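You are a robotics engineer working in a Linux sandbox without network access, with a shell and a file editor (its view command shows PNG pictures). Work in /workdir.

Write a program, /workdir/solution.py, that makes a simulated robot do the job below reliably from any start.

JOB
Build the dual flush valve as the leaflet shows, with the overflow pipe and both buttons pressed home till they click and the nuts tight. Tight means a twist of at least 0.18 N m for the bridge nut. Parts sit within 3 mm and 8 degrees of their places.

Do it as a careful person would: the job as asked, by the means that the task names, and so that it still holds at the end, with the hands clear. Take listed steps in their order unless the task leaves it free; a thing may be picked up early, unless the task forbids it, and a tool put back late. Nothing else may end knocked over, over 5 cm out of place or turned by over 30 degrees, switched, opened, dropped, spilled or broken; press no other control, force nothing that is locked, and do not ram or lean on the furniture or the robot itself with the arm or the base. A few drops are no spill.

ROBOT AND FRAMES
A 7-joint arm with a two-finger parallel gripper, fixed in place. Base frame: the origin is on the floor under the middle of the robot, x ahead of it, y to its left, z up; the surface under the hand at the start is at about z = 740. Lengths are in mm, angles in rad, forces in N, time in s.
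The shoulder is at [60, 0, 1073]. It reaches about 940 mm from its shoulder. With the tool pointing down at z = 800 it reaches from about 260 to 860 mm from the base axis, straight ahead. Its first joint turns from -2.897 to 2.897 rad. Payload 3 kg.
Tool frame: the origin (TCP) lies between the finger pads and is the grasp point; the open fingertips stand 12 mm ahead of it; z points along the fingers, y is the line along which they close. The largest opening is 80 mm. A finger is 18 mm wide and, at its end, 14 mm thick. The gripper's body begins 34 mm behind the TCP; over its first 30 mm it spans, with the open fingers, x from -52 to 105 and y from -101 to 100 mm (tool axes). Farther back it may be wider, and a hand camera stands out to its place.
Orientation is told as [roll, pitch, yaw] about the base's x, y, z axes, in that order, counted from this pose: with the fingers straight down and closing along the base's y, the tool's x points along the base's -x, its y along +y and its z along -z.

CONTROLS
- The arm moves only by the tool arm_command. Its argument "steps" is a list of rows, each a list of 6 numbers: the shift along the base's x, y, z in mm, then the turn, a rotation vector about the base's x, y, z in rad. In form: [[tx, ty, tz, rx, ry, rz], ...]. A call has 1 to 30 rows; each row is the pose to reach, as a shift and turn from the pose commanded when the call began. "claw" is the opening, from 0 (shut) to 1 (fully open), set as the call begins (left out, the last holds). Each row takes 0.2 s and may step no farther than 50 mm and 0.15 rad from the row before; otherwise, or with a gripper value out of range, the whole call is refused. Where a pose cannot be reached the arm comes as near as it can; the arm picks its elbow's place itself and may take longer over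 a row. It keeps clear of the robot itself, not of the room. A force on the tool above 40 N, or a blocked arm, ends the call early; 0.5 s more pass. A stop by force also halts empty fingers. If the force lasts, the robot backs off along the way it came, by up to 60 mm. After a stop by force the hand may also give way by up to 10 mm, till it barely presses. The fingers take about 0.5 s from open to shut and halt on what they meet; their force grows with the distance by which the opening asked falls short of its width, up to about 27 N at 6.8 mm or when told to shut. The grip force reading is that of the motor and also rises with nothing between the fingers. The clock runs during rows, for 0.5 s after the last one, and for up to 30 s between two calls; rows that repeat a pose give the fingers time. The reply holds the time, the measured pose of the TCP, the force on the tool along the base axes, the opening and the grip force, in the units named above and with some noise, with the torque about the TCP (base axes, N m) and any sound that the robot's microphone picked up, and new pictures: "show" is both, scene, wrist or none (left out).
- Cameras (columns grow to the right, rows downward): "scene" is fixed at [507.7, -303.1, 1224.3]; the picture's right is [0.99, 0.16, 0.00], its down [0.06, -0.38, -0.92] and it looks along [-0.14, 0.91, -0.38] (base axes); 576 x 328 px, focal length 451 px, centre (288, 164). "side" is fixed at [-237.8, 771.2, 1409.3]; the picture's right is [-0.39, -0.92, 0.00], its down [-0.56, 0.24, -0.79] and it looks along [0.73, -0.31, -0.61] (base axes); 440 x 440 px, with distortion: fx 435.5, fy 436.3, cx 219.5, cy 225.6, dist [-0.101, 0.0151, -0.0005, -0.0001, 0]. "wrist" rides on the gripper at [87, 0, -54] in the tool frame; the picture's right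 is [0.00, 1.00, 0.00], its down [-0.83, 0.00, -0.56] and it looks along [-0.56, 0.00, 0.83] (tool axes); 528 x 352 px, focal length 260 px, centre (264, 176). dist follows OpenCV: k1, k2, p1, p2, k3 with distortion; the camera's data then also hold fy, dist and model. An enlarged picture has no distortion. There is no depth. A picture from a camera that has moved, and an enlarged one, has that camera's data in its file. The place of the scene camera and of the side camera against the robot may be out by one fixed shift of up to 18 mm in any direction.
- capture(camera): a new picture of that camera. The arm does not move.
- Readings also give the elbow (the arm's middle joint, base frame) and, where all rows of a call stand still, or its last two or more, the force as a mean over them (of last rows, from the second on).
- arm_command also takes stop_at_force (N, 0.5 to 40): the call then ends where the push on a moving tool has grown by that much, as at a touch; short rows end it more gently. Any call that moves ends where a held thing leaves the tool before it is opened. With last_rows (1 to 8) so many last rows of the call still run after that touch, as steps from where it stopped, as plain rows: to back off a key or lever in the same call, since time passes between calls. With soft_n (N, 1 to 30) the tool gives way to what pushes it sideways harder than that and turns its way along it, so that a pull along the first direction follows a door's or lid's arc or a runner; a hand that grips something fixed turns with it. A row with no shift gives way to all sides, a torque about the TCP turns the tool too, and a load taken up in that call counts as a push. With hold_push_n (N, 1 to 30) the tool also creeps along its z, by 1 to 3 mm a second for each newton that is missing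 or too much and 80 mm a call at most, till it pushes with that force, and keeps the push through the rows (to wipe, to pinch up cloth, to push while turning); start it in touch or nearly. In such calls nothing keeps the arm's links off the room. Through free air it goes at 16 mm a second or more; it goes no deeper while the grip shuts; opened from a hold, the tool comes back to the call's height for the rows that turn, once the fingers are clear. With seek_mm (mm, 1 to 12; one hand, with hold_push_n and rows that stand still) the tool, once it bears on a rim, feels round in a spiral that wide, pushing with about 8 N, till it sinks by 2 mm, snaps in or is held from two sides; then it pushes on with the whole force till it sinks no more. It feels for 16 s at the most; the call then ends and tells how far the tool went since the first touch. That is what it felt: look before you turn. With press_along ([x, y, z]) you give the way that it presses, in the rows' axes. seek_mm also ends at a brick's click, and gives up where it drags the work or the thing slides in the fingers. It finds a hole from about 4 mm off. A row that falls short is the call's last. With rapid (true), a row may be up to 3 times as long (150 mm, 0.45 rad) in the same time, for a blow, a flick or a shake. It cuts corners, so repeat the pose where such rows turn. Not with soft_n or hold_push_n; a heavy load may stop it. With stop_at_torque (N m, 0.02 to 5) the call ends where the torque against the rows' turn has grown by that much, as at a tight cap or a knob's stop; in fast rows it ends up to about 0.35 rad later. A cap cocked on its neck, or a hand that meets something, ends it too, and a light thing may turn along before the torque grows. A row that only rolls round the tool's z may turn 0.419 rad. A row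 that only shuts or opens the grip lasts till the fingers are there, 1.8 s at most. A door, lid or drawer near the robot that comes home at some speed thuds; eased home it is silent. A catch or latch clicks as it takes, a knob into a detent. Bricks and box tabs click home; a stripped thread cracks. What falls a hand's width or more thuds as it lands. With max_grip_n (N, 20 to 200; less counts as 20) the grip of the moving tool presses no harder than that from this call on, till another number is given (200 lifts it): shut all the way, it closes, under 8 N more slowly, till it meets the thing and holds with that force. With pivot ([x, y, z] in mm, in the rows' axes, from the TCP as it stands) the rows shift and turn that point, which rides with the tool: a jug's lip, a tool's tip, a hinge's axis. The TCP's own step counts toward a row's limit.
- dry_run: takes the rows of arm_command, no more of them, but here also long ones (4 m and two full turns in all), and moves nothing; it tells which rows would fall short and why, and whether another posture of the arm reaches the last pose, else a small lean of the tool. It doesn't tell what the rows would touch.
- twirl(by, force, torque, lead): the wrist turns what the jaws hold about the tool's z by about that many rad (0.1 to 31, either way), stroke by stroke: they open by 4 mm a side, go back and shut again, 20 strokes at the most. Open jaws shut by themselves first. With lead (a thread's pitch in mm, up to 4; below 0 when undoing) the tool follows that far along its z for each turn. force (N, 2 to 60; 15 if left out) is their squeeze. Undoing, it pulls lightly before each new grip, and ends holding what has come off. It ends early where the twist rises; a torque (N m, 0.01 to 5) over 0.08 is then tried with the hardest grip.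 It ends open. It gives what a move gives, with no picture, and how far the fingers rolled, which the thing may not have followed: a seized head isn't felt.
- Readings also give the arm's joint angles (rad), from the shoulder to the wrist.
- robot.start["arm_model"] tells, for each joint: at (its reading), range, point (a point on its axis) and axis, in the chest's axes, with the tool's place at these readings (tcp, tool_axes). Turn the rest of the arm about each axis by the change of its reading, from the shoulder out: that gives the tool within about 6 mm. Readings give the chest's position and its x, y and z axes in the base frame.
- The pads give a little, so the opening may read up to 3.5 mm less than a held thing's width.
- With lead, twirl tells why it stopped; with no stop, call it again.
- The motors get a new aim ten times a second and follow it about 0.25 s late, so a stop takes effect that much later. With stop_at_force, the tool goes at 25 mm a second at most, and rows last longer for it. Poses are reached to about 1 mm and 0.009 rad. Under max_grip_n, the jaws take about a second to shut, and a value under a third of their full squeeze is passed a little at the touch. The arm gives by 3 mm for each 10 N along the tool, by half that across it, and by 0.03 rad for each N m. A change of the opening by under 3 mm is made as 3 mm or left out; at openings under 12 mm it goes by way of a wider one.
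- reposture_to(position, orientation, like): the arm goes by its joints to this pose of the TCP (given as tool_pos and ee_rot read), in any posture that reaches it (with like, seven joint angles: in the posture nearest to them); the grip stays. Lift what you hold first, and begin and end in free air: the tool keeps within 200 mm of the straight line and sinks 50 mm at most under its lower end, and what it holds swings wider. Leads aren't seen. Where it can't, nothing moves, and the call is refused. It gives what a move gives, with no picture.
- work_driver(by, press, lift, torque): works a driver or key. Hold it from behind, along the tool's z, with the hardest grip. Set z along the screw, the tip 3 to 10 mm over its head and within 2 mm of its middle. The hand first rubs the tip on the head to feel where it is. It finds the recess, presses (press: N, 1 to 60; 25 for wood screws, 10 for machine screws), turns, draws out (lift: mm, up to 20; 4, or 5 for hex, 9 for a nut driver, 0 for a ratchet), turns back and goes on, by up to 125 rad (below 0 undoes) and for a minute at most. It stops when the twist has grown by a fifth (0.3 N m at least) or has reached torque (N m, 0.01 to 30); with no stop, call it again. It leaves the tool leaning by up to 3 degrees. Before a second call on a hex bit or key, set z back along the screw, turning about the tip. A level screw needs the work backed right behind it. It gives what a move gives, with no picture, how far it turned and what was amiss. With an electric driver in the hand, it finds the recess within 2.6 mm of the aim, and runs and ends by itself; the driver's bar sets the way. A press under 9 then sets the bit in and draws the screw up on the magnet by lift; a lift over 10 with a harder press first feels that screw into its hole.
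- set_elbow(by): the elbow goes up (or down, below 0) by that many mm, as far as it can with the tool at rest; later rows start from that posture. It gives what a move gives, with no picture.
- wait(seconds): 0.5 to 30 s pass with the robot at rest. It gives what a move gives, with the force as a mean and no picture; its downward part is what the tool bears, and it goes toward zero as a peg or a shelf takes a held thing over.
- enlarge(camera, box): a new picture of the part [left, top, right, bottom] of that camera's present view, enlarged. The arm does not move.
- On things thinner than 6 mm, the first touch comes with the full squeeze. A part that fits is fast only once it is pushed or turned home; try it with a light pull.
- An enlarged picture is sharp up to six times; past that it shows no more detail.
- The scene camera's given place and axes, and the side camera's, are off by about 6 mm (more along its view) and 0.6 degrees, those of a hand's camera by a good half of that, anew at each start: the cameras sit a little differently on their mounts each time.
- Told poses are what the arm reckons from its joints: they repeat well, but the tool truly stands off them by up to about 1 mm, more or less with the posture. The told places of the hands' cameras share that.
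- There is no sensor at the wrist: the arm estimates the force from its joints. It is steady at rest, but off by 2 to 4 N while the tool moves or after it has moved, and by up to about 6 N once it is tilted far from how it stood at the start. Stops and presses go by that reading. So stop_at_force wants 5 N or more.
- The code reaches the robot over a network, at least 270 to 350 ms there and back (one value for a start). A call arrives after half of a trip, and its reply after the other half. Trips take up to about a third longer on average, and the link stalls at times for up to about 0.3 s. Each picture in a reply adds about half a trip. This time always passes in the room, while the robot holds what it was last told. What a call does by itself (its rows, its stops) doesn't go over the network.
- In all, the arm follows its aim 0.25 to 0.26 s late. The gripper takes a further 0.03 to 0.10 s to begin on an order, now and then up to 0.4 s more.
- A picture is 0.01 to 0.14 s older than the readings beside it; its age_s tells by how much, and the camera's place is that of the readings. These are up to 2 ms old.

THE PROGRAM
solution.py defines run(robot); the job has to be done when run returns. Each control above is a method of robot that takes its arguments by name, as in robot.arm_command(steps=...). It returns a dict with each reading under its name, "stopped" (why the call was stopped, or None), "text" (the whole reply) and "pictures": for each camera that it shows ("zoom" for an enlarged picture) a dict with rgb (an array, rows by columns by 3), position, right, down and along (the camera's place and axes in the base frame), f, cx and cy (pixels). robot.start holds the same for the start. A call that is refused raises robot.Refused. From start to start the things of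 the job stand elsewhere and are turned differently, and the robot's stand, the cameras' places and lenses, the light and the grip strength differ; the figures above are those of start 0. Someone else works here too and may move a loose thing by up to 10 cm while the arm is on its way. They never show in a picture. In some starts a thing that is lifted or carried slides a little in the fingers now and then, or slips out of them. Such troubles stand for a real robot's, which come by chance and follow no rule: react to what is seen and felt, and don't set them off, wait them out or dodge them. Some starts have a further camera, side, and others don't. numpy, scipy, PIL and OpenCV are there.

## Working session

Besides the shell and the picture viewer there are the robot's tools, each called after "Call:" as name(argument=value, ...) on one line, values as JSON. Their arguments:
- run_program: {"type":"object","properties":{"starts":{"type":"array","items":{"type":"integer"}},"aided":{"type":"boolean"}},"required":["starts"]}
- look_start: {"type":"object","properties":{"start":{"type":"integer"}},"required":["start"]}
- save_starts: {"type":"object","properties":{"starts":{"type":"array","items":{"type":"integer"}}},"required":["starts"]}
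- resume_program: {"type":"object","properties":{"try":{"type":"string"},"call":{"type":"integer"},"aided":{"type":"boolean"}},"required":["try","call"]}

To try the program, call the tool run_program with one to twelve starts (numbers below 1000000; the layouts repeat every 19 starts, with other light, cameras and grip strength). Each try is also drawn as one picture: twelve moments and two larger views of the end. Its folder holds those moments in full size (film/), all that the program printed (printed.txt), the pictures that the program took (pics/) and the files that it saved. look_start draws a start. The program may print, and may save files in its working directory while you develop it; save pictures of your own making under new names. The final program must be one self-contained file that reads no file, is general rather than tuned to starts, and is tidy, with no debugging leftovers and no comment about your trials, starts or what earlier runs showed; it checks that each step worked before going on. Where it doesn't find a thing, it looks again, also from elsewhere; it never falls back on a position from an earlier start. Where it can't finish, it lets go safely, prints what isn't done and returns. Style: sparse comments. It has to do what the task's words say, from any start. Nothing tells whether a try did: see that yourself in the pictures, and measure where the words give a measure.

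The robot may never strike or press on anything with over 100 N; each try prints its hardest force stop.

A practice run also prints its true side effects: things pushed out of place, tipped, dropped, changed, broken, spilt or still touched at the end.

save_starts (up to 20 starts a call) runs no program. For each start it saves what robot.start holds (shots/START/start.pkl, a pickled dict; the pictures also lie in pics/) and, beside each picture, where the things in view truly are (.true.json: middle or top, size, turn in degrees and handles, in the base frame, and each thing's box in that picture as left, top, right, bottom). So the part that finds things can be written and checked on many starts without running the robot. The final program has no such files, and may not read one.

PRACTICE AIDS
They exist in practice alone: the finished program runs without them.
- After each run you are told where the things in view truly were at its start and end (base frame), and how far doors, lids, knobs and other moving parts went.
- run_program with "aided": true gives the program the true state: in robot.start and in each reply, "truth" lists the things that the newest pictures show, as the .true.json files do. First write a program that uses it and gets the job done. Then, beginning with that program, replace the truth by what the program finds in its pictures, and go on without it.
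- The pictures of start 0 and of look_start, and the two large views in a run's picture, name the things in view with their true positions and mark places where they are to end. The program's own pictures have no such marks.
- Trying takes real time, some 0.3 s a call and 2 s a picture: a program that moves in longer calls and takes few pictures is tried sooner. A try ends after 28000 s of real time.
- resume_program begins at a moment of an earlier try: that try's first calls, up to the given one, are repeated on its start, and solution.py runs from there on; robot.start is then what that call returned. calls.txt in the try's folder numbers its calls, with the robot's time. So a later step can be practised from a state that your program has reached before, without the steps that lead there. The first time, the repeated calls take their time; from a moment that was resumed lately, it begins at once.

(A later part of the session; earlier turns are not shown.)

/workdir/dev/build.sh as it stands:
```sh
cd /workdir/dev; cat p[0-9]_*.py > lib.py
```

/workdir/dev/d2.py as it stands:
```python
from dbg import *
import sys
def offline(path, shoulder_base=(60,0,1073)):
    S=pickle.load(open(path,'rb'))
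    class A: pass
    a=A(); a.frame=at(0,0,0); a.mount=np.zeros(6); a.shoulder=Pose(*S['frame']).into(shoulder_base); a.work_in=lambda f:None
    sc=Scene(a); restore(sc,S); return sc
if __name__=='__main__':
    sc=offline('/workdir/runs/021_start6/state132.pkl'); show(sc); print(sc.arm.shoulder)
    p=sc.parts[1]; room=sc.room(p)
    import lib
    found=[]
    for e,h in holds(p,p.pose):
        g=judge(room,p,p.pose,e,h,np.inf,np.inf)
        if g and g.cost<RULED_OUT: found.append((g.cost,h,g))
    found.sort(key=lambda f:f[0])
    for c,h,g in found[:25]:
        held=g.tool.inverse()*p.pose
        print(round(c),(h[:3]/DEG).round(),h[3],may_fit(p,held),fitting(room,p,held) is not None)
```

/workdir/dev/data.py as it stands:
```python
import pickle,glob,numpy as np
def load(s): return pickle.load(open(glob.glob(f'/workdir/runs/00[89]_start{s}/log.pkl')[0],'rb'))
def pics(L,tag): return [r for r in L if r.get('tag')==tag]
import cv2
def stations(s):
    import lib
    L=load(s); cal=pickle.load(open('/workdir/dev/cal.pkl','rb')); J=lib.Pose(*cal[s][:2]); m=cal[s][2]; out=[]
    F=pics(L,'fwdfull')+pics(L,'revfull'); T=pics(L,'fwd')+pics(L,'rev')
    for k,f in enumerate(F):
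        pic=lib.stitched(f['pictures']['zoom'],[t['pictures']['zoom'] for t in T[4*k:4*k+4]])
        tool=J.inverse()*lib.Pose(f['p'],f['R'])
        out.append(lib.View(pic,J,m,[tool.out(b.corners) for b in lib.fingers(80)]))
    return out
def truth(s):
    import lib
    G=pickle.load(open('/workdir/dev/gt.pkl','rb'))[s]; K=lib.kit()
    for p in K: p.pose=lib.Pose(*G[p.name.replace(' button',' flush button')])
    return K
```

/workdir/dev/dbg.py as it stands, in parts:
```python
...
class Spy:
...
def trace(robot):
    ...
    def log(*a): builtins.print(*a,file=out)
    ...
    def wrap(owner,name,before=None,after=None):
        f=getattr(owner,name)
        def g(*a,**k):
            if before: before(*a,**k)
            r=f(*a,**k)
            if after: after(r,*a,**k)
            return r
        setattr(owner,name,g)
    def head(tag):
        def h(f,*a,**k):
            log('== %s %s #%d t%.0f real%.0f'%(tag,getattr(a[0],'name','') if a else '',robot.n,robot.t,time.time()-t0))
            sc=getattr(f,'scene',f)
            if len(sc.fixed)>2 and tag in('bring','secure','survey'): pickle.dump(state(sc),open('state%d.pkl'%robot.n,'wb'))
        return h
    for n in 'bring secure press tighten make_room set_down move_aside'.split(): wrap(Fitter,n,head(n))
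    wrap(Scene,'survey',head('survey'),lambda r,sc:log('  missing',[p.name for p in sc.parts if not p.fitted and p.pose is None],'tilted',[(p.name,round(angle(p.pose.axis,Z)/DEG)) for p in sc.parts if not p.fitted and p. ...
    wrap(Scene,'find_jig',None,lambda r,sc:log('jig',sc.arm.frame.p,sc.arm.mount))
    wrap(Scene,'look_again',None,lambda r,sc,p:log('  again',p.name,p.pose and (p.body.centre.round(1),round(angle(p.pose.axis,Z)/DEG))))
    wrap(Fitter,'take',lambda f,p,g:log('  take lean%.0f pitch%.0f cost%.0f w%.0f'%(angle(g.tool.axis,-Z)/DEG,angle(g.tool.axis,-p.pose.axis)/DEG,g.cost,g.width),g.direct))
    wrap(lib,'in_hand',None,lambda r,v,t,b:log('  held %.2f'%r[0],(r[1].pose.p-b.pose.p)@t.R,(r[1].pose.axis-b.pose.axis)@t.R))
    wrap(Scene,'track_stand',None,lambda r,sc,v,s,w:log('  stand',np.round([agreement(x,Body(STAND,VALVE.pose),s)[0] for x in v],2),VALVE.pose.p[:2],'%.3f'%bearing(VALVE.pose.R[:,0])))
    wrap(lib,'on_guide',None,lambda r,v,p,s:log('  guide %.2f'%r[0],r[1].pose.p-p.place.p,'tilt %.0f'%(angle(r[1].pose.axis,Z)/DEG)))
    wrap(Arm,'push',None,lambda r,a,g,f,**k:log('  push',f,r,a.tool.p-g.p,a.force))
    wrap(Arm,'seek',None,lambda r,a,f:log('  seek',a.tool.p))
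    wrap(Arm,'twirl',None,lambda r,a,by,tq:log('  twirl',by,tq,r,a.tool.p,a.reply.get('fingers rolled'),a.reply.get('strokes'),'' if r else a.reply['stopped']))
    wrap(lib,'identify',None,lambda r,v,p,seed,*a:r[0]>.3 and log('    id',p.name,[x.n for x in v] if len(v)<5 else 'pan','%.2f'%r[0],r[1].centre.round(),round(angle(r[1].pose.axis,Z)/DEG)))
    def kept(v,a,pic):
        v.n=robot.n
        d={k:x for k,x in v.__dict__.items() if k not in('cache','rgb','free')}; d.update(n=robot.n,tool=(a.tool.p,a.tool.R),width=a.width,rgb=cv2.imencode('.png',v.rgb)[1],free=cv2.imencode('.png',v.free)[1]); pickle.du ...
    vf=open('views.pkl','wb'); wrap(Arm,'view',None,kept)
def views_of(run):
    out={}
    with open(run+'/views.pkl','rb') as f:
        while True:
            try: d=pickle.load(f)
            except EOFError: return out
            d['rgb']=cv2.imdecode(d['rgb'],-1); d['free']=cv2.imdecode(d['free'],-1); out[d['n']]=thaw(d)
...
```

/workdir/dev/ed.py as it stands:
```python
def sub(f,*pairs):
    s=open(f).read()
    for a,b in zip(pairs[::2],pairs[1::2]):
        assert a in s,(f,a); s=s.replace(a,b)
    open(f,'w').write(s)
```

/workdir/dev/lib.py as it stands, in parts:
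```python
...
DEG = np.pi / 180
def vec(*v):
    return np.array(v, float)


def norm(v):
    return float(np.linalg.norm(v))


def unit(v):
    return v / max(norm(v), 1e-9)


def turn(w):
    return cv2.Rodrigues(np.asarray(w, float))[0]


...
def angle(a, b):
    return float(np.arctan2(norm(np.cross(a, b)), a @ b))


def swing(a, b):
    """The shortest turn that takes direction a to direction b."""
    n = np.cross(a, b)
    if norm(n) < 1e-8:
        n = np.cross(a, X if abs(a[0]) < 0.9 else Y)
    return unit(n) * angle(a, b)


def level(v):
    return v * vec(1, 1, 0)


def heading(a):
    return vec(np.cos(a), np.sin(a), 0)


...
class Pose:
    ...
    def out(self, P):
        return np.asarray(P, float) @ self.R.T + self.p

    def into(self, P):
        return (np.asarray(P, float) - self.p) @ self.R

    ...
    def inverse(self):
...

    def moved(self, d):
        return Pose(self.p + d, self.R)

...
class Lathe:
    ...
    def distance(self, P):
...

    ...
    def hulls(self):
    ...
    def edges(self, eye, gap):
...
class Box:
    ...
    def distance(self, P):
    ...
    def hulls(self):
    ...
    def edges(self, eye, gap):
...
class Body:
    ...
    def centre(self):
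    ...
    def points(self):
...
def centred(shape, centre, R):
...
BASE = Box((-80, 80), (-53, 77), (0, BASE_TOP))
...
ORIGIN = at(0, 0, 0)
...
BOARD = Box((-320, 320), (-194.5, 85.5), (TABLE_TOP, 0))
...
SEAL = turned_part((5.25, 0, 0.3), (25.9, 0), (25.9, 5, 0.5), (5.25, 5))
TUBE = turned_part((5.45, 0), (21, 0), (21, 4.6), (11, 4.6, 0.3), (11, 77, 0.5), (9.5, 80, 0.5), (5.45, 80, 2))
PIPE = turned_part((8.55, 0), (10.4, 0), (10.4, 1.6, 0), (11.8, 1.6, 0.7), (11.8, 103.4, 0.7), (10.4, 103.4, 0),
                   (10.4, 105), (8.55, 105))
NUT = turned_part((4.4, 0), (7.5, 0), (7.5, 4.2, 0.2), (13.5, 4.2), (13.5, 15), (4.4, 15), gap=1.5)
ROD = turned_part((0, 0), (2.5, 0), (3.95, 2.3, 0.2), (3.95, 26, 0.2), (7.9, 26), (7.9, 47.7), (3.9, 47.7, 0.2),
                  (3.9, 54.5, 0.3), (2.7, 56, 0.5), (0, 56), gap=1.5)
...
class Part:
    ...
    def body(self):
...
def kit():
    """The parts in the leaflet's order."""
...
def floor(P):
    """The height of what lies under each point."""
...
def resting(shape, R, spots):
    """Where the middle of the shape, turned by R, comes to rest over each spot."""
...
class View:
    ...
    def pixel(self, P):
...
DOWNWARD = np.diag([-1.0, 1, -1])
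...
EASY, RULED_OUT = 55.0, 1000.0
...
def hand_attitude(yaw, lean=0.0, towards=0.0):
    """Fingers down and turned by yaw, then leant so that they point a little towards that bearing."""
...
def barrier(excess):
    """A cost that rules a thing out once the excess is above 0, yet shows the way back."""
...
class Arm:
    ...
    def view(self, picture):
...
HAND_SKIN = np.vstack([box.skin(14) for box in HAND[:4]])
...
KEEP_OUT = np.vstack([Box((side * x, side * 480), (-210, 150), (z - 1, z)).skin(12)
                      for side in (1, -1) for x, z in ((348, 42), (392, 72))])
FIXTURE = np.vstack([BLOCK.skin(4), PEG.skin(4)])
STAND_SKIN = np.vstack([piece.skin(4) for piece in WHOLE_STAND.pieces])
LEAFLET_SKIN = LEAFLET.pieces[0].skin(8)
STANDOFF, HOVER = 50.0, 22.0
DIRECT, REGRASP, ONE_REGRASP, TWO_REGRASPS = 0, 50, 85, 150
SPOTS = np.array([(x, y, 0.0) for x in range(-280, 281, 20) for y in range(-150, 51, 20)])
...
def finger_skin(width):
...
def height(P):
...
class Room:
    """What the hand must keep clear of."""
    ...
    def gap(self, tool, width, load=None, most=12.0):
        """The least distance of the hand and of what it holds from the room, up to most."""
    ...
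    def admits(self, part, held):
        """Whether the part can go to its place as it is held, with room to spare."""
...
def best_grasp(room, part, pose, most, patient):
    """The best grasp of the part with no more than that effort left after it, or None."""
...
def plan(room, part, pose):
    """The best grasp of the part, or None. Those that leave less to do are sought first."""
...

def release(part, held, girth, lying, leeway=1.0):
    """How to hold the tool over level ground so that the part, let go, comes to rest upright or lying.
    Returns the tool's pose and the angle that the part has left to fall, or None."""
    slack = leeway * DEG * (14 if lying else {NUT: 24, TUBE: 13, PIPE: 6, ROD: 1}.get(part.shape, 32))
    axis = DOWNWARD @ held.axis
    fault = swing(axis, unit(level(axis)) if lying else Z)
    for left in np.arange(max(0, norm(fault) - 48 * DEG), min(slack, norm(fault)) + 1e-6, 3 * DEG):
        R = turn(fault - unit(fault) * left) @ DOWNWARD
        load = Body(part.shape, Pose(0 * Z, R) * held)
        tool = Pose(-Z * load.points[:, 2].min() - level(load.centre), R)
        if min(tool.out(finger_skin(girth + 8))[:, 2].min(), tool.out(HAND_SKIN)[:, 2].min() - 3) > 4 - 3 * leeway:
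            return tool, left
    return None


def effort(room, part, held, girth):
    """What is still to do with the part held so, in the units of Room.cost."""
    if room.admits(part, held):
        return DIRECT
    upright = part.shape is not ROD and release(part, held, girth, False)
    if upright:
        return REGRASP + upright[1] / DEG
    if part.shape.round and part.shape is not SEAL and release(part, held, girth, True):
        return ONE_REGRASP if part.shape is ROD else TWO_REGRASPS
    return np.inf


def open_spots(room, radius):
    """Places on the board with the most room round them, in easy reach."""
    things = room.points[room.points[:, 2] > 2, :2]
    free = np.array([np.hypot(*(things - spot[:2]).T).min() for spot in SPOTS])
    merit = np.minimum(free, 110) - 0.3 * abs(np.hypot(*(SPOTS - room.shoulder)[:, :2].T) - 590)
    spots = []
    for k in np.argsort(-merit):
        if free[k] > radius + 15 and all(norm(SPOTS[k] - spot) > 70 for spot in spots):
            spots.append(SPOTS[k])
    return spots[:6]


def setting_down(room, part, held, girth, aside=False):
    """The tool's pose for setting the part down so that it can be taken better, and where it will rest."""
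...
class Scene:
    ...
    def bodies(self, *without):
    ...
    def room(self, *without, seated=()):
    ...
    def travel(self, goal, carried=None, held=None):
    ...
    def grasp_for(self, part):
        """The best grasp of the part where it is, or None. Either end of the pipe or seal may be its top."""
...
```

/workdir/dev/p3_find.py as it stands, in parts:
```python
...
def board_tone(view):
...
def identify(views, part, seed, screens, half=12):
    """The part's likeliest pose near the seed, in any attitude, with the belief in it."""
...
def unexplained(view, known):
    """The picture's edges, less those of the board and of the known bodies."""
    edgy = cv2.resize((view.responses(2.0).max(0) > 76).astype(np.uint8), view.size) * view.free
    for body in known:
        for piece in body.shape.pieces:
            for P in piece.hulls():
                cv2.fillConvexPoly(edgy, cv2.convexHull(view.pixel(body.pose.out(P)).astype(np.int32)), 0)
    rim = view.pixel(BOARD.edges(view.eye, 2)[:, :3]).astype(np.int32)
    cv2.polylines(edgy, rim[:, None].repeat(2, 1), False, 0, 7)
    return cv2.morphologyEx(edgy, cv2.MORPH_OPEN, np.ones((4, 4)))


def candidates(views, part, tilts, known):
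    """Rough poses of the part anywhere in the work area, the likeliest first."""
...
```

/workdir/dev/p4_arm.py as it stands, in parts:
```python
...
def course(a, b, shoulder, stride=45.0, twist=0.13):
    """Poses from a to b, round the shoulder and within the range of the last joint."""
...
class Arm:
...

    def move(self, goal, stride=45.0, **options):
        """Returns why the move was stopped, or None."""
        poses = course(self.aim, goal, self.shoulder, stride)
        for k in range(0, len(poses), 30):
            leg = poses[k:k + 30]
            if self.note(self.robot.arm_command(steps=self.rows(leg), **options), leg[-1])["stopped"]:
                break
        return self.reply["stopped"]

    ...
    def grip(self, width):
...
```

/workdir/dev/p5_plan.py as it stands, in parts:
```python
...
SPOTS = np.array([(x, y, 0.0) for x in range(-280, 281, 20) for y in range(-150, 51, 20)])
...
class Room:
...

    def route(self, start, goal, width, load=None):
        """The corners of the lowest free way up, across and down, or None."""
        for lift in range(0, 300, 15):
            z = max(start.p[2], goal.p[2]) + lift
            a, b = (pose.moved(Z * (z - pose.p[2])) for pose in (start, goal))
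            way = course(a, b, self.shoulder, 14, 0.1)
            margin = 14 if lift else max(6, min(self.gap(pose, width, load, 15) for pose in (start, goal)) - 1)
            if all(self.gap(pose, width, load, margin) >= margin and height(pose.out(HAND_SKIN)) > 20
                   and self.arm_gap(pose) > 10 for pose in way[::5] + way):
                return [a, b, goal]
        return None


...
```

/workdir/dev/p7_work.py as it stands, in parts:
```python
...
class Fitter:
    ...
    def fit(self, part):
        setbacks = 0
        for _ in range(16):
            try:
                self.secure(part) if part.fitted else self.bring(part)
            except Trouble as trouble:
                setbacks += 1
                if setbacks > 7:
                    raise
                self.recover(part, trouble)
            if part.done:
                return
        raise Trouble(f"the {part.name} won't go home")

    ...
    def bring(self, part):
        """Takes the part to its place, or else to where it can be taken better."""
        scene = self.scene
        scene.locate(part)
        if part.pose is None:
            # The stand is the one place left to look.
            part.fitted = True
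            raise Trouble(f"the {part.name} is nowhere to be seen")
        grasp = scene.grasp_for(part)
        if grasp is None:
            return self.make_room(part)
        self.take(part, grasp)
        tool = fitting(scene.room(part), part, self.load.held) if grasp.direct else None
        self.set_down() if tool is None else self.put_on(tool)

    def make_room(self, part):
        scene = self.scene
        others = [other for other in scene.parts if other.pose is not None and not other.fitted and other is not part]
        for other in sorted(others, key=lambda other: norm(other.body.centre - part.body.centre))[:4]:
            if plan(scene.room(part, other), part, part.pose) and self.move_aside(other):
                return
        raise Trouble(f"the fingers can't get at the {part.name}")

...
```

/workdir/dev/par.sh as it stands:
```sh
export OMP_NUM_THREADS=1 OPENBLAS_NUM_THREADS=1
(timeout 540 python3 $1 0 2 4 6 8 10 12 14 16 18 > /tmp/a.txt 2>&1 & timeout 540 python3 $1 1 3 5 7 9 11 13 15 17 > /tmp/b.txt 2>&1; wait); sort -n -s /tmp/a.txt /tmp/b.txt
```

```bash
cd /workdir/dev; cp lib.py /workdir/solution_backup_v2.py; cat >> p5_plan.py <<'EOF'


# A stroke is told by: its bearing and length, its offset from the part's middle, and the hand's attitude.
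STROKE_LIMITS = vec(-np.pi, 25, -0.4, -np.pi, 0, -np.pi), vec(np.pi, 90, 0.4, np.pi, 62 * DEG, np.pi)
STROKE_PLAY = vec(8 * DEG, 8, 0.1, 6 * DEG, 4 * DEG, 10 * DEG)


def judge_stroke(room, body, stroke, enough):
    """The cost of that stroke with the shut fingertips, and the tool's poses at its start and end."""
    way, length, offset, *attitude = stroke
    d, R = heading(way), hand_attitude(*attitude)
    things = room.points[room.points[:, 2] > 2]
    free = np.hypot(*(things - body.centre - length * d)[:, :2].T).min()
    cost = 2 * max(0, 70 - free) + 30 * abs(offset) + barrier(abs(R[2, 1]) * 10 - 4.2)
    if cost >= enough or attitude[1] > STROKE_LIMITS[1][4]:
        return np.inf, None
    things = things[np.abs(things - body.centre).max(1) < body.shape.reach + length]
    gaps = [body.distance(things - s * d).min(initial=1) for s in np.linspace(0, length, 6)]
    cost += barrier(gaps[0] - min(gaps) - 1)
    tool = Pose(body.centre + offset * body.shape.reach * np.cross(Z, d) - 8 * R[:, 2], R)
    tips, own = finger_skin(0), Room(room.shoulder, body.points)
    touches = []
    for back in np.arange(0, body.shape.reach + 30, 4):
        start = tool.moved(-back * d)
        start = start.moved(Z * (2 - min(height(start.out(tips) + s * d) for s in (0, back, length))))
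        touches.append(own.gap(start, 0, most=3))
        if touches[-1] >= 3 or cost >= enough:
            break
    if min(touches) > -2 or touches[-1] < 3:
        return np.inf, None
    before = start.moved(-STANDOFF * start.axis)
    cost += barrier(2 - min(own.gap(start.moved(-s * start.axis), 0, most=3) for s in (8, 20)))
    poses = [start.moved(s * d) for s in np.linspace(0, length + 4, 5)]
    cost += room.cost(poses + [before, before.moved((length + 4) * d)], 0, 1.5, enough - cost)
    return cost, (start, poses[-1])


def nudging(room, body):
    """The tool's poses at the start and end of the best stroke that pushes the body into the open, or None."""
    chance, found = np.random.default_rng(0), []
    for stroke in chance.uniform(*STROKE_LIMITS, (3000, 6)):
        cost, poses = judge_stroke(room, body, stroke, found[-1][0] if len(found) == 10 else np.inf)
        found = sorted(found + [(cost, poses, stroke)], key=lambda f: f[0])[:10]
    for size, k in product(np.linspace(1.5, 0.2, 200), range(10)):
        stroke = found[k][2] + size * STROKE_PLAY * chance.normal(size=6) * (chance.random(6) < 0.5)
        stroke[[1, 4]] = stroke[[1, 4]].clip(*np.array(STROKE_LIMITS)[:, [1, 4]])
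        found[k] = min(found[k], (*judge_stroke(room, body, stroke, found[k][0]), stroke), key=lambda f: f[0])
    cost, poses, _ = min(found, key=lambda f: f[0])
    return poses if cost < RULED_OUT else None
EOF
sh build.sh
cat > g3.py <<'EOF'
from d2 import *
for run,st,k in (('030_start76',1279,9),('030_start89',1183,7),('030_start82',192,0)):
    sc=offline('/workdir/runs/%s/state%d.pkl'%(run,st)); p=sc.parts[k]; t0=time.time()
    print(run,p.name,p.body.centre,p.pose.axis,sc.arm.shoulder)
    r=nudging(sc.room(p),p.body)
    print('  ',r and (r[0].p,r[1].p,r[0].axis,sc.room(p).gap(r[0],0)),round(time.time()-t0))
    if r:
        d=r[1].p-r[0].p; p.pose=p.pose.moved(d-4*unit(d)); g=sc.grasp_for(p); print('  then',p.body.centre,g and (g.cost,g.direct),round(time.time()-t0))
EOF
OMP_NUM_THREADS=1 timeout 550 python3 g3.py
```

```text
030_start76 green push rod [111.46  41.73   8.03] [-0.74  0.68 -0.02] [ 110.75 -705.54  324.89]
   (array([95.68, 81.83, 16.55]), array([122.33,   7.62,  16.55]), array([-0.16,  0.07, -0.99]), 5.912101745605469) 30
  then [136.76 -28.71   8.03] (np.float64(106.43505419967772), False) 47
030_start89 left bridge nut [105.85  69.5    7.15] [ 0.02  0.02 -1.  ] [ 162.68 -656.    324.27]
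   (array([79.81, 64.16, 29.23]), array([166.39,  94.84,  29.23]), array([-0.21, -0.04, -0.98]), 2.0205183029174805) 23
  then [188.66  98.85   7.15] (np.float64(222.4786383512052), False) 26
030_start82 flush seal [-85.76  33.3   13.85] [-0.48 -0.01  0.88] [ 113.85 -704.45  324.41]
   (array([-79.52, -10.64,  30.  ]), array([-117.04,   38.09,   30.  ]), array([ 0.36,  0.06, -0.93]), 1.895344853401184) 19
  then [-120.84   78.85   13.85] None 104
```

```bash
cd /workdir/dev; python3 - <<'EOF'
s=open('p5_plan.py').read()
i=s.index('def judge_stroke'); j=s.index('def nudging')
s=s[:i]+'''def judge_stroke(room, body, stroke, enough):
    """The cost of that stroke with the shut fingertips, and the tool's poses at its start and end."""
    way, length, offset, *attitude = stroke
    d, R, reach = heading(way), hand_attitude(*attitude), body.shape.reach
    things, end = room.points[room.points[:, 2] > 2], body.centre + length * d
    free, astray = (np.hypot(*(P - end)[:, :2].T).min() for P in (things, SPOTS))
    cost = 2 * max(0, 70 - free) + 2 * max(0, astray - 15) + 30 * abs(offset) + barrier(10 * abs(R[2, 1]) - 4.2)
    if cost >= enough:
        return np.inf, None
    things = things[np.abs(things - body.centre).max(1) < reach + length]
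    gaps = [body.distance(things - s * d).min(initial=1) for s in np.linspace(0, length, 6)]
    cost += barrier(gaps[0] - min(gaps) - 1)
    tool = Pose(body.centre + offset * reach * np.cross(Z, d) - 8 * R[:, 2], R)
    own, tips = Room(room.shoulder, body.points), finger_skin(0)
    for back in np.arange(8, reach + 30, 4):
        start = tool.moved(-back * d)
        if cost >= enough or own.gap(start.moved(Z * (2 - height(start.out(tips)))), 0, most=3) >= 3:
            break
    stroke = [start.moved(s * d) for s in np.linspace(0, length + 4, 5)]
    rise = Z * (2 - min(height(pose.out(tips)) for pose in stroke))
    start, *_, end = stroke = [pose.moved(rise) for pose in stroke]
    way_in = [start.moved(-s * start.axis) for s in (0, 8, 20, STANDOFF)]
    cost += barrier(own.gap(start.moved(10 * d), 0) + 2) + barrier(2 - min(own.gap(pose, 0) for pose in way_in))
    cost += room.cost(stroke + way_in[2:] + [end.moved(-STANDOFF * end.axis)], 0, 1.5, enough - cost)
    return cost, (start, end)


'''+s[j:]
open('p5_plan.py','w').write(s)
EOF
sh build.sh; OMP_NUM_THREADS=1 timeout 550 python3 g3.py
```

```text
030_start76 green push rod [111.46  41.73   8.03] [-0.74  0.68 -0.02] [ 110.75 -705.54  324.89]
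   (array([95.37, 81.49, 16.82]), array([124.58,   6.4 ,  16.82]), array([-0.16,  0.09, -0.98]), 5.510457992553711) 28
  then [139.22 -29.63   8.03] (np.float64(105.50327010562552), False) 45
030_start89 left bridge nut [105.85  69.5    7.15] [ 0.02  0.02 -1.  ] [ 162.68 -656.    324.27]
   (array([105.77,  97.78,  16.73]), array([108.38,  68.9 ,  16.73]), array([-0.21, -0.04, -0.98]), 6.017606258392334) 23
  then [108.09  44.6    7.15] None 41
030_start82 flush seal [-85.76  33.3   13.85] [-0.48 -0.01  0.88] [ 113.85 -704.45  324.41]
   (array([-58.59,  70.13,  29.1 ]), array([-85.04,  58.26,  29.1 ]), array([ 0.  ,  0.03, -1.  ]), 2.04048490524292) 20
  then [-108.57   23.06   13.85] (np.float64(91.90673954221066), np.False_) 44
```

```bash
cd /workdir/dev; python3 - <<'EOF'
from ed import sub
sub('p5_plan.py','vec(np.pi, 90, 0.4,','vec(np.pi, 130, 0.4,',
'''    cost = 2 * max(0, 70 - free) + 2 * max(0, astray - 15) + 30 * abs(offset) + barrier(10 * abs(R[2, 1]) - 4.2)
''','''    cost = 2 * max(0, 70 - free) + 2 * max(0, astray - 15) + 30 * abs(offset) + 20 * abs(np.sin(2 * (way - attitude[0])))
    cost += barrier(10 * abs(R[2, 1]) - 4.2)
''')
EOF
sh build.sh
cat > g4.py <<'EOF'
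from lib import *
from data import *
import lib,time,sys
np.set_printoptions(precision=0,suppress=True)
cal=pickle.load(open('cal.pkl','rb')); LF=pickle.load(open('leaf.pkl','rb'))
def case(n):
    rng=np.random.default_rng(n); s=int(rng.integers(19)); K=kit(); k=int(rng.choice([0,1,2,3,4,5,7,8,9,10,11,12])); p=K[k]
    sh=Pose(*cal[s][:2]).into([60,0,1073]); leaf=Pose(*LF[s]).moved(3*Z)
    for q in K[:k]: q.fitted=True
    room=Room(sh,FIXTURE,STAND_SKIN,KEEP_OUT[(KEEP_OUT[:,0]<0)|(KEEP_OUT[:,1]<45)],leaf.out(LEAFLET_SKIN),*[q.body.points for q in K[:k]])
    u=rng.random(); tilt=90 if p.shape in(ROD,PIPE) or p.shape is TUBE and u<.6 else 0 if u<.7 or p.shape in (SEAL,TUBE) else 90 if u<.85 else 180
    if p.shape is TUBE and tilt: tilt=97
    while True:
        R=turn(tilt*DEG*heading(rng.uniform(0,7))); c=vec(rng.uniform(-125,125),rng.uniform(-95,70),0)
        b=centred(p.shape,resting(p.shape,R,c[None])[0],R)
        if b.points[:,2].min()>floor(c)+2 or b.distance(room.points).min()<0: continue
        if b.distance(room.points).min()<15 or floor(c)>5: return s,p,b.pose,room,tilt
if __name__=='__main__':
  for n in map(int,sys.argv[1:]):
    s,p,pose,room,tilt=case(n); t0=time.time(); txt='%d L%d %s %s t%d:'%(n,s,p.name,Body(p.shape,pose).centre,tilt)
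    for _ in range(3):
        g=None
        for most in (DIRECT,ONE_REGRASP,TWO_REGRASPS):
            g=g or best_grasp(room,p,pose,most,False)
        if g: txt+=' grasp l%.0f c%.0f'%(angle(g.tool.axis,-Z)/DEG,g.cost); break
        r=nudging(room,Body(p.shape,pose))
        if not r: txt+=' FAIL'; break
        d=r[1].p-r[0].p; b=Body(p.shape,pose.moved(d-4*unit(d))); b=centred(p.shape,resting(p.shape,pose.R,b.centre[None])[0],pose.R); pose=b.pose
        txt+=' push l%.0f %s'%(angle(r[0].axis,-Z)/DEG,b.centre)
    print(txt,'%.0fs'%(time.time()-t0),flush=True)
EOF
export OMP_NUM_THREADS=1 OPENBLAS_NUM_THREADS=1
(python3 g4.py $(seq 0 2 79) > /tmp/a.txt 2>&1 & python3 g4.py $(seq 1 2 79) > /tmp/b.txt 2>&1; wait); sort -n -s /tmp/a.txt /tmp/b.txt
```

```text
Still running in the background as job /tmp/bash_jobs.1000/e0fe2f37b0c6 (pid 4002).
```

```bash
cd /workdir/dev; cat > d8.py <<'EOF'
from d2 import *
run='/workdir/runs/030_start93'
V=views_of(run); pans=[v for n,v in V.items() if v.rgb.shape[1]>1000 and 566<n<704]; print([v.n for v in pans])
S=pickle.load(open(run+'/state612.pkl','rb')); F=Pose(*S['frame']); c=F.into([445,525,768]); print(c)
ims=[]
for v in pans[:12]:
    u=v.pixel(c).astype(int); im=v.rgb[...,::-1]; im=cv2.copyMakeBorder(im,100,100,100,100,0)
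    ims.append(cv2.resize(im[max(0,u[1]+30):max(0,u[1]+30)+140,max(0,u[0]+30):max(0,u[0]+30)+140],(210,210)) if 0<u[1]<570 and 0<u[0]<1050 else np.zeros((210,210,3),np.uint8))
cv2.imwrite('/workdir/v1.png',np.vstack([np.hstack(ims[:6]),np.hstack(ims[6:12])]))
EOF
python3 d8.py
```

```text
[573, 580, 589, 597, 604, 612, 620, 627, 634, 641, 649, 657, 665, 672, 679, 687, 695, 702]
[63.87 38.16 19.56]
```

View /workdir/v1.png

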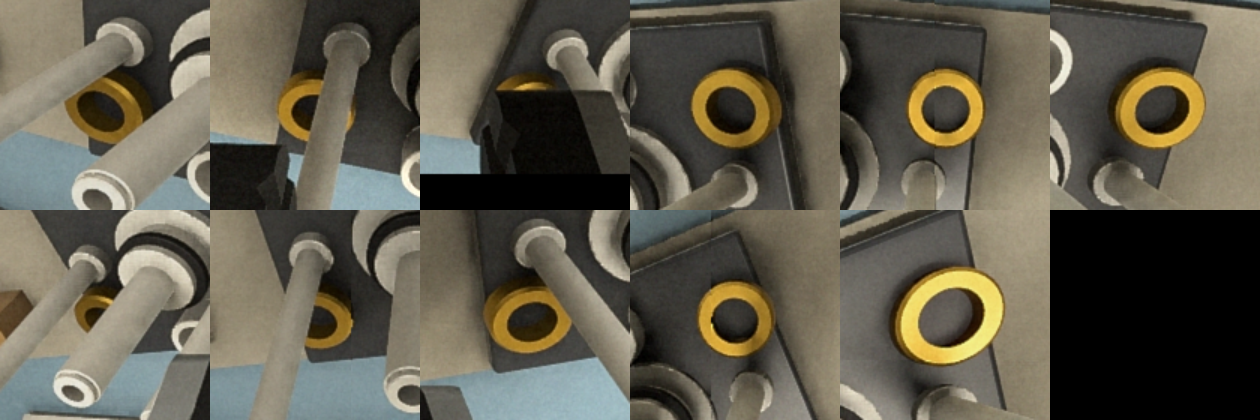

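```bash
cd /workdir/dev; python3 - <<'EOF'
from ed import sub
sub('p3_find.py','''    for body in known:
        for piece in body.shape.pieces:
            for P in piece.hulls():
                cv2.fillConvexPoly(edgy, cv2.convexHull(view.pixel(body.pose.out(P)).astype(np.int32)), 0)
    rim = view.pixel(BOARD.edges(view.eye, 2)[:, :3]).astype(np.int32)
    cv2.polylines(edgy, rim[:, None].repeat(2, 1), False, 0, 7)
''','''    for piece, pose in [(BOARD, ORIGIN)] + [(piece, body.pose) for body in known for piece in body.shape.pieces]:
        if piece in (BOARD, BASE):
            rim = view.pixel(pose.out(piece.edges(None, 2)[:, :3])).astype(np.int32)
            cv2.polylines(edgy, rim[:, None].repeat(2, 1), False, 0, 7)
        else:
            for P in piece.hulls():
                cv2.fillConvexPoly(edgy, cv2.convexHull(view.pixel(pose.out(P)).astype(np.int32)), 0)
''','''"""The picture's edges, less those of the board and of the known bodies."""''','''"""The picture's edges, less those of the known bodies. Things may lie on the board and on the stand's base."""''')
EOF
sh build.sh; cat > d9.py <<'EOF'
from d2 import *
run='/workdir/runs/030_start93'
V=views_of(run); sc=offline(run+'/state612.pkl')
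for ns in ([573, 580, 589, 597, 604, 612],[620, 627, 634, 641, 649, 657],[665, 672, 679, 687, 695, 702]):
    views=[V[n] for n in ns]
    for v in views: v.white=board_tone(v)
    p=sc.parts[2]; p.pose=None; p.fitted=False; known=sc.bodies(); t0=time.time()
    for s,seed in candidates(views,p,(0,),known):
        b,body=identify(views,p,seed,known); print(round(s,2),seed.centre,round(b,2),body.centre,round(angle(body.pose.axis,Z)/DEG),round(time.time()-t0))
EOF
OMP_NUM_THREADS=1 python3 d9.py; sort -n -s /tmp/a.txt /tmp/b.txt
```

```text
0.78 [63.3 38.2 20.1] 0.56 [63.5  37.56 19.67] 0 4
0.75 [63.3 38.2 20.1] 0.59 [63.47 37.77 19.62] 0 4
0.7 [60.  38.2 20.1] 0.58 [63.38 37.68 19.63] 0 5
0 L16 right bridge nut [109.  40.   8.] t0: grasp l10 c52 1s
1 L8 left bridge nut [-43.  35.  22.] t180: FAIL 50s
2 L15 large float [-78. -86.  13.] t0: grasp l0 c21 0s
3 L15 lift tube [-70.  42.  31.] t97: grasp l49 c99 2s
4 L13 large button [-105.    5.    7.] t0: grasp l16 c110 6s
5 L12 blue push rod [-54. -86.   8.] t90: grasp l8 c117 22s
6 L8 left bridge nut [-31.  68.  22.] t0: FAIL 63s
7 L17 right bridge nut [104.   9.   8.] t180: push l10 [149. -84.   8.] push l1 [ 174. -149.    8.] push l8 [239. -85.   8.] 69s
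8 L13 large float [-43. -79.  13.] t180: grasp l46 c230 5s
9 L8 small button [69. 23. 22.] t0: push l24 [180. -44.   7.] grasp l0 c21 89s
10 L14 large button [47. 44. 22.] t0: grasp l33 c136 23s
11 L2 lift tube [72. 16. 31.] t97: grasp l43 c117 3s
12 L11 large float [-109.   60.   13.] t180: grasp l29 c207 6s
13 L17 small button [-104.  -23.    7.] t180: push l24 [-124. -122.    7.] push l0 [ -83. -143.    7.] push l0 [  44. -152.    7.] 79s
14 L2 blue push rod [118. -46.   8.] t90: grasp l6 c113 18s
15 L17 green push rod [-114.   -1.    8.] t90: grasp l19 c128 17s
16 L10 left bridge nut [94. 46.  8.] t0: grasp l12 c82 4s
17 L14 small button [-104.   70.    7.] t0: grasp l5 c36 1s
18 L16 small float [-104.   65.   21.] t90: grasp l14 c186 7s
19 L11 overflow pipe [ 11. -77.  12.] t90: push l6 [140. -89.  12.] grasp l0 c170 47s
20 L16 large float [-50. -83.  13.] t0: grasp l0 c25 1s
21 L5 blue push rod [114. -39.   8.] t90: grasp l39 c68 13s
22 L14 small float [-78. -84.  10.] t0: grasp l0 c21 0s
23 L0 green push rod [-109.  -20.    8.] t90: grasp l12 c134 17s
24 L7 large float [ 94. -81.  13.] t0: grasp l0 c20 0s
25 L9 lift tube [-78.  24.  30.] t97: grasp l4 c214 9s
26 L16 overflow pipe [113. -69.  12.] t90: grasp l39 c137 2s
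27 L0 green push rod [111. -28.   8.] t90: grasp l39 c96 9s
28 L12 small button [94. 62.  7.] t180: grasp l28 c231 4s
29 L17 flush seal [-78.  44.  17.] t0: grasp l27 c144 11s
30 L2 ballast ring [-43. -77.   6.] t0: grasp l0 c25 0s
31 L10 small button [-99. -48.   7.] t0: grasp l15 c50 2s
32 L16 lift tube [117.  16.  17.] t97: grasp l41 c109 2s
33 L16 overflow pipe [-107.   60.   12.] t90: grasp l7 c181 8s
34 L1 flush seal [111. -30.   2.] t0: grasp l0 c53 6s
35 L1 small float [101.  39.  10.] t0: grasp l10 c43 1s
36 L7 ballast ring [39. 59. 20.] t0: grasp l0 c75 6s
37 L3 green push rod [-64. -74.   8.] t90: grasp l1 c113 16s
38 L4 overflow pipe [ 70. -50.  26.] t90: grasp l42 c94 2s
39 L18 left bridge nut [42. 31. 22.] t0: FAIL 65s
40 L10 green push rod [-110.   19.    8.] t90: grasp l16 c129 22s
41 L12 large button [119.  58.  15.] t90: grasp l21 c194 15s
42 L1 blue push rod [36. 41. 22.] t90: FAIL 93s
43 L9 right bridge nut [ 63. -51.  22.] t0: grasp l15 c67 5s
44 L12 lift tube [110.  58.  16.] t97: grasp l2 c171 7s
45 L17 left bridge nut [ 78. -11.  22.] t0: push l33 [  23. -108.    8.] grasp l0 c22 62s
46 L9 small button [30. 59. 22.] t0: FAIL 95s
48 L2 small float [-72. -78.  10.] t0: grasp l0 c21 0s
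50 L14 blue push rod [-109.   -3.    8.] t90: grasp l46 c84 9s
52 L18 right bridge nut [112.  53.   8.] t0: grasp l5 c34 1s
54 L5 ballast ring [ 19. -81.   6.] t0: grasp l0 c24 0s
56 L6 green push rod [ 27. -36.  22.] t90: push l36 [157. -31.   8.] grasp l38 c64 82s
58 L9 large float [-73.  45.  28.] t180: push l10 [-51.  56.  28.] push l30 [-30.  79.  28.] push l9 [-56.  81.  28.] 123s
60 L3 large float [115. -17.  13.] t0: grasp l3 c29 8s
62 L8 right bridge nut [-71. -44.  28.] t90: grasp l35 c126 3s
```

```bash
cd /workdir/dev; sleep 240; sort -n -s /tmp/a.txt /tmp/b.txt | tail -34 | grep -E "push|FAIL"; pgrep -f g4.py
```

```text
46 L9 small button [30. 59. 22.] t0: FAIL 95s
47 L1 green push rod [-99.  65.   8.] t90: grasp l20 c134 28s
50 L14 blue push rod [-109.   -3.    8.] t90: grasp l46 c84 9s
51 L7 large button [-69.  35.  22.] t0: push l34 [-132.  -30.    7.] grasp l0 c23 89s
55 L18 blue push rod [-114.  -39.    8.] t90: grasp l38 c45 10s
56 L6 green push rod [ 27. -36.  22.] t90: push l36 [157. -31.   8.] grasp l38 c64 82s
57 L1 green push rod [112.  64.   8.] t90: grasp l2 c119 17s
58 L9 large float [-73.  45.  28.] t180: push l10 [-51.  56.  28.] push l30 [-30.  79.  28.] push l9 [-56.  81.  28.] 123s
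59 L14 right bridge nut [-31. -64.  13.] t90: push l22 [  61. -125.   13.] grasp l27 c111 41s
63 L8 left bridge nut [-33. -48.  22.] t180: push l36 [-161.  -47.    8.] push l0 [-209. -137.    8.] push l0 [-182. -140.    8.] 75s
64 L9 large button [-45.  47.  22.] t0: FAIL 110s
74 L3 small button [29. 66. 22.] t0: FAIL 89s
76 L10 blue push rod [-38. -64.   8.] t90: grasp l11 c131 18s
77 L1 blue push rod [ 75. -80.   8.] t90: grasp l15 c130 17s
```

```bash
cd /workdir/dev; python3 - <<'EOF'
from ed import sub
s=open('p5_plan.py').read()
i=s.index('def release('); j=s.index('def open_spots')
s=s[:i]+'''def release(part, held, girth, lying, leeway=1.0):
    """How to hold the tool over level ground so that the part, let go, comes to rest upright or lying.
    Returns the tool's pose and a cost for what the part has left to turn and fall, or None."""
    radius, length = part.shape.hi[1:]
    slack = {NUT: 24, TUBE: 13, PIPE: 6, ROD: 1}.get(part.shape, 32) * DEG
    slack = leeway * (min(20 * DEG, 0.7 * np.arctan2(length / 2, radius)) if lying else slack)
    most_drop = 15 * leeway if lying and length < 16 else 0
    axis = DOWNWARD @ held.axis
    fault = swing(axis, unit(level(axis)) if lying else Z)
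    ways = []
    for left in np.arange(max(0, norm(fault) - 48 * DEG), min(slack, norm(fault)) + 1e-6, 3 * DEG):
        R = turn(fault - unit(fault) * left) @ DOWNWARD
        load = Body(part.shape, Pose(0 * Z, R) * held)
        tool = Pose(-Z * load.points[:, 2].min() - level(load.centre), R)
        clearance = min(tool.out(finger_skin(girth + 8))[:, 2].min(), tool.out(HAND_SKIN)[:, 2].min() - 3)
        if clearance > 4 - 3 * leeway:
            return tool, left / DEG
        if 3 - clearance < most_drop:
            ways.append((tool.moved(Z * (3 - clearance)), left / DEG + 2 * (3 - clearance)))
    return min(ways, key=lambda way: way[1], default=None)


def effort(room, part, held, girth):
    """What is still to do with the part held so, in the units of Room.cost."""
    if room.admits(part, held):
        return DIRECT
    upright = part.shape is not ROD and release(part, held, girth, False)
    if upright:
        return REGRASP + upright[1]
    lying = part.shape.round and part.shape is not SEAL and release(part, held, girth, True)
    if lying:
        return ONE_REGRASP if part.shape is ROD else TWO_REGRASPS - 50 + max(lying[1], 15)
    return np.inf


'''+s[j:]
open('p5_plan.py','w').write(s)
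sub('p5_plan.py','TWO_REGRASPS = 0, 50, 85, 150','TWO_REGRASPS = 0, 50, 85, 185',
'''    stroke = [start.moved(s * d) for s in np.linspace(0, length + 4, 5)]
''','''    stroke = [start.moved(s * d) for s in np.linspace(0, length + 4, int(length / 12) + 2)]
''','    return cost, (start, end)\n','    return cost, stroke\n',
"and the tool's poses at its start and end.","and the tool's poses along it.",
"The tool's poses at the start and end of the best","The tool's poses along the best")
EOF
sh build.sh
cat > g5.py <<'EOF'
from lib import *
from data import *
import lib,time,sys
np.set_printoptions(precision=0,suppress=True)
cal=pickle.load(open('cal.pkl','rb')); LF=pickle.load(open('leaf.pkl','rb'))
C=[(k,t) for k in (1,2,3,4,7,11,12) for t in (90,180)]
for n in map(int,sys.argv[1:]):
    if n>=len(C): continue
    k,tilt=C[n]; s=n; K=kit(); p=K[k]; t0=time.time()
    sh=Pose(*cal[s][:2]).into([60,0,1073]); leaf=Pose(*LF[s]).moved(3*Z)
    for q in K[:k]: q.fitted=True
    room=Room(sh,FIXTURE,STAND_SKIN,KEEP_OUT[(KEEP_OUT[:,0]<0)|(KEEP_OUT[:,1]<45)],leaf.out(LEAFLET_SKIN),*[q.body.points for q in K[:k]])
    R=turn((tilt+7*(k==1 and tilt==90))*DEG*heading(n)); pose=centred(p.shape,resting(p.shape,R,vec(-150,-100,0)[None])[0],R).pose; txt='%d %s t%d '%(n,p.name,tilt)
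    for _ in range(4):
        g=plan(room,p,pose)
        if not g: txt+='FAIL'; break
        held=g.tool.inverse()*pose; sl=angle(held.axis,-Z)
        txt+='[l%.0f p%.0f c%.0f %.0fs]'%(angle(g.tool.axis,-Z)/DEG,sl/DEG,g.cost,time.time()-t0)
        if g.direct: break
        r=setting_down(room,p,held,g.girth)
        if not r: txt+='NOSET'; break
        tool,pose=r
        txt+='>(%.0f,%.0f l%.0f t%.0f drop%.0f)'%(*pose.p[:2],angle(tool.axis,-Z)/DEG,angle((tool*held).axis,Z)/DEG,(tool*held).out(p.shape.points)[:,2].min())
    print(txt,'%.0fs'%(time.time()-t0),flush=True)
EOF
sh par.sh g5.py
```

```text
0 lift tube t90 [l41 p56 c111 2s]>(220,-130 l48 t8 drop-0)[l0 p0 c19 3s] 3s
1 lift tube t180 [l51 p129 c206 6s]>(-126,-130 l27 t102 drop0)[l41 p57 c101 17s]>(-160,-150 l48 t9 drop-0)[l0 p0 c19 18s] 18s
2 ballast ring t90 [l17 p73 c113 2s]>(180,-130 l45 t28 drop0)[l0 p0 c24 3s] 3s
3 ballast ring t180 [l46 p134 c243 3s]>(-183,-145 l35 t99 drop15)[l19 p71 c113 14s]>(-180,-150 l45 t26 drop0)[l0 p0 c24 14s] 14s
4 large float t90 [l50 p40 c105 2s]>(220,-110 l31 t9 drop-0)[l0 p0 c20 3s] 3s
5 large float t180 [l26 p154 c190 5s]>(-213,-90 l48 t106 drop0)[l28 p62 c105 16s]>(-200,-90 l48 t14 drop-0)[l0 p0 c20 16s] 16s
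6 small float t90 [l30 p60 c108 2s]>(220,-130 l48 t12 drop0)[l0 p0 c20 3s] 3s
7 small float t180 [l24 p156 c192 3s]>(-210,-90 l48 t108 drop0)[l26 p64 c106 14s]>(-200,-90 l48 t16 drop-0)[l0 p0 c20 14s] 14s
8 left bridge nut t90 [l23 p69 c122 3s]>(-160,-150 l45 t24 drop0)[l0 p0 c21 3s] 3s
9 left bridge nut t180 [l23 p157 c197 4s]>(-146,-146 l48 t109 drop0)[l27 p64 c111 16s]>(-140,-150 l48 t16 drop0)[l0 p0 c20 17s] 17s
10 small button t90 [l22 p68 c109 3s]>(-160,-130 l45 t23 drop-0)[l0 p0 c21 3s] 3s
11 small button t180 [l25 p155 c195 5s]>(-144,-156 l45 t110 drop-0)[l16 p75 c113 18s]>(-140,-150 l48 t27 drop-0)[l0 p0 c21 19s] 19s
12 large button t90 [l21 p70 c113 2s]>(-160,-130 l48 t22 drop-0)[l0 p0 c21 3s] 3s
13 large button t180 [l25 p155 c195 5s]>(-144,-156 l48 t107 drop0)[l18 p73 c112 17s]>(-140,-150 l48 t25 drop0)[l0 p0 c20 17s] 17s
```

```bash
cd /workdir/dev; python3 - <<'EOF'
from ed import sub
sub('p5_plan.py','TWO_REGRASPS - 50 + max(lying[1], 15)','TWO_REGRASPS - 50 + lying[1]',
'''    def route(self, start, goal, width, load=None):
        """The corners of the lowest free way up, across and down, or None."""
        for lift in range(0, 300, 15):
            z = max(start.p[2], goal.p[2]) + lift
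            a, b = (pose.moved(Z * (z - pose.p[2])) for pose in (start, goal))
''','''    def backed_out(self, pose, width, load):
        """The pose, drawn back from under anything that overhangs the hand or its load."""
        for back in range(0, 101, 20):
            foot = pose.moved(-back * level(pose.axis))
            if all(self.gap(foot.moved(Z * z), width, load, 2) >= 2 for z in range(30, 200, 12)):
                return foot
        return pose

    def route(self, start, goal, width, load=None):
        """The corners of the lowest free way up, across and down, or None."""
        feet = [self.backed_out(pose, width, load) for pose in (start, goal)]
        for lift in range(0, 300, 15):
            z = max(start.p[2], goal.p[2]) + lift
            a, b = (pose.moved(Z * (z - pose.p[2])) for pose in feet)
''','return [a, b, goal]','return [feet[0], a, b, feet[1], goal]')
sub('p7_work.py','''        if grasp is None:
            return self.make_room(part)
''','''        if grasp is None:
            return self.nudge(part) or self.make_room(part)
''','''    def make_room(self, part):
        scene = self.scene
        others = [other for other in scene.parts if other.pose is not None and not other.fitted and other is not part]
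        for other in sorted(others, key=lambda other: norm(other.body.centre - part.body.centre))[:4]:
''','''    def nudge(self, part):
        """Pushes the part toward the open with the shut fingertips; returns whether there was a way to."""
        arm, scene = self.arm, self.scene
        stroke = nudging(scene.room(part), part.body)
        if stroke is None:
            return False
        start, back = stroke[0], -stroke[0].axis
        arm.grip(0)
        scene.travel(start.moved(STANDOFF * back))
        arm.move(start.moved(22 * back), stride=15)
        if not arm.move(start, stride=3, stop_at_force=8):
            arm.follow(stroke[1:], stop_at_force=8)
            spot = part.body.centre + arm.tool.p - start.p
            part.pose = centred(part.shape, resting(part.shape, part.pose.R, spot[None])[0], part.pose.R).pose
        arm.move(arm.aim.moved(STANDOFF * back), stride=15)
        return True

    def make_room(self, part):
        scene = self.scene
        others = [other for other in scene.parts if other.pose is not None and not other.fitted and other is not part
                  and other.body.distance(part.body.points).min() < 110]
        for other in sorted(others, key=lambda other: norm(other.body.centre - part.body.centre))[:3]:
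''','for _ in range(16):','for _ in range(24):')
sub('p4_arm.py','''    def move(self, goal, stride=45.0, **options):
        """Returns why the move was stopped, or None."""
        poses = course(self.aim, goal, self.shoulder, stride)
        for k''','''    def move(self, goal, stride=45.0, **options):
        return self.follow(course(self.aim, goal, self.shoulder, stride), **options)

    def follow(self, poses, **options):
        """Returns why the move was stopped, or None."""
        for k''')
sub('dbg.py',"make_room set_down move_aside'","make_room set_down move_aside nudge'",
"    wrap(Arm,'seek'","    wrap(lib,'nudging',None,lambda r,room,b:log('  stroke',r and (r[0].p,r[-1].p,r[0].axis)))\n    wrap(Arm,'seek'")
EOF
sh build.sh; sh par.sh g0.py
```

```text
 0 29s ltub:[l10 p10 g12 c42] rnut:[l10 p10 g5 c49] brod:[l20 p90 g5 c169 ax]>(197,-146 l0 t90)[l40 p50 g7 c47]
 1 43s ltub:[l24 p116 g3 c214]>(244,-38 l26 t90)[l40 p58 g8 c111]>(220,-70 l48 t10)[l0 p0 g12 c19] vbri:[l5 p5 g12 c40] brod:[l5 p5 g12 c22] sbut:[l28 p56 g12 c122]>(-240,-150 l24 t32)[l0 p0 g12 c20]
 2 22s ltub:[l10 p10 g12 c43] lnut:[l21 p72 g12 c121]>(-220,-150 l48 t24)[l0 p0 g12 c20] sbut:[l0 p0 g3 c45] lbut:[l14 p42 g5 c127]>(180,-130 l27 t15)[l0 p0 g12 c21]
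 3  5s sflo:[l5 p5 g9 c35] lnut:[l10 p10 g10 c41]
 4 28s grod:[l5 p5 g10 c26] brod:[l11 p84 g5 c132]>(-196,-124 l6 t90)[l40 p50 g9 c44]
 5 53s sflo:[l13 p10 g12 c44] rnut:[l5 p5 g8 c31] grod:[l9 p99 g8 c111]>(180,-138 l9 t90)[l38 p52 g8 c46] sbut:[l10 p10 g8 c44]
 6 16s ltub:[l14 p14 g12 c52] lbut:[l9 p9 g7 c47]
 7  6s grod:[l5 p5 g12 c23] lbut:[l15 p15 g11 c55]
 8  5s rnut:[l10 p10 g10 c39]
 9 26s ltub:[l15 p15 g12 c54]>(280,10 l15 t0)[l0 p0 g12 c19] sflo:[l26 p0 g9 c51] rnut:[l0 p46 g12 c73]>(-220,-150 l46 t0)[l0 p0 g12 c20] grod:[l5 p5 g7 c26]
10  4s
11 33s vbri:[l35 p35 g5 c105]>(-140,-150 l35 t0)[l0 p0 g12 c21] rnut:[l22 p65 g9 c184]>(-140,-150 l45 t20)[l0 p0 g12 c19] lbut:[l5 p5 g8 c36]
12 32s brin:[l23 p0 g4 c61] lnut:[l3 p45 g12 c77]>(-160,-130 l45 t0)[l0 p0 g8 c19] brod:[l15 p15 g9 c27]
13  9s brin:[l22 p0 g12 c46] vbri:[l0 p0 g8 c47]
14  5s
15 12s lnut:[l10 p10 g6 c50] rnut:[l0 p50 g12 c83]>(-200,-130 l45 t5)[l0 p0 g12 c20]
16  6s rnut:[l5 p15 g11 c41] grod:[l10 p10 g8 c26]
17  5s lnut:[l15 p5 g12 c38]
18  8s grod:[l15 p15 g6 c33] sbut:[l18 p15 g12 c54]
```

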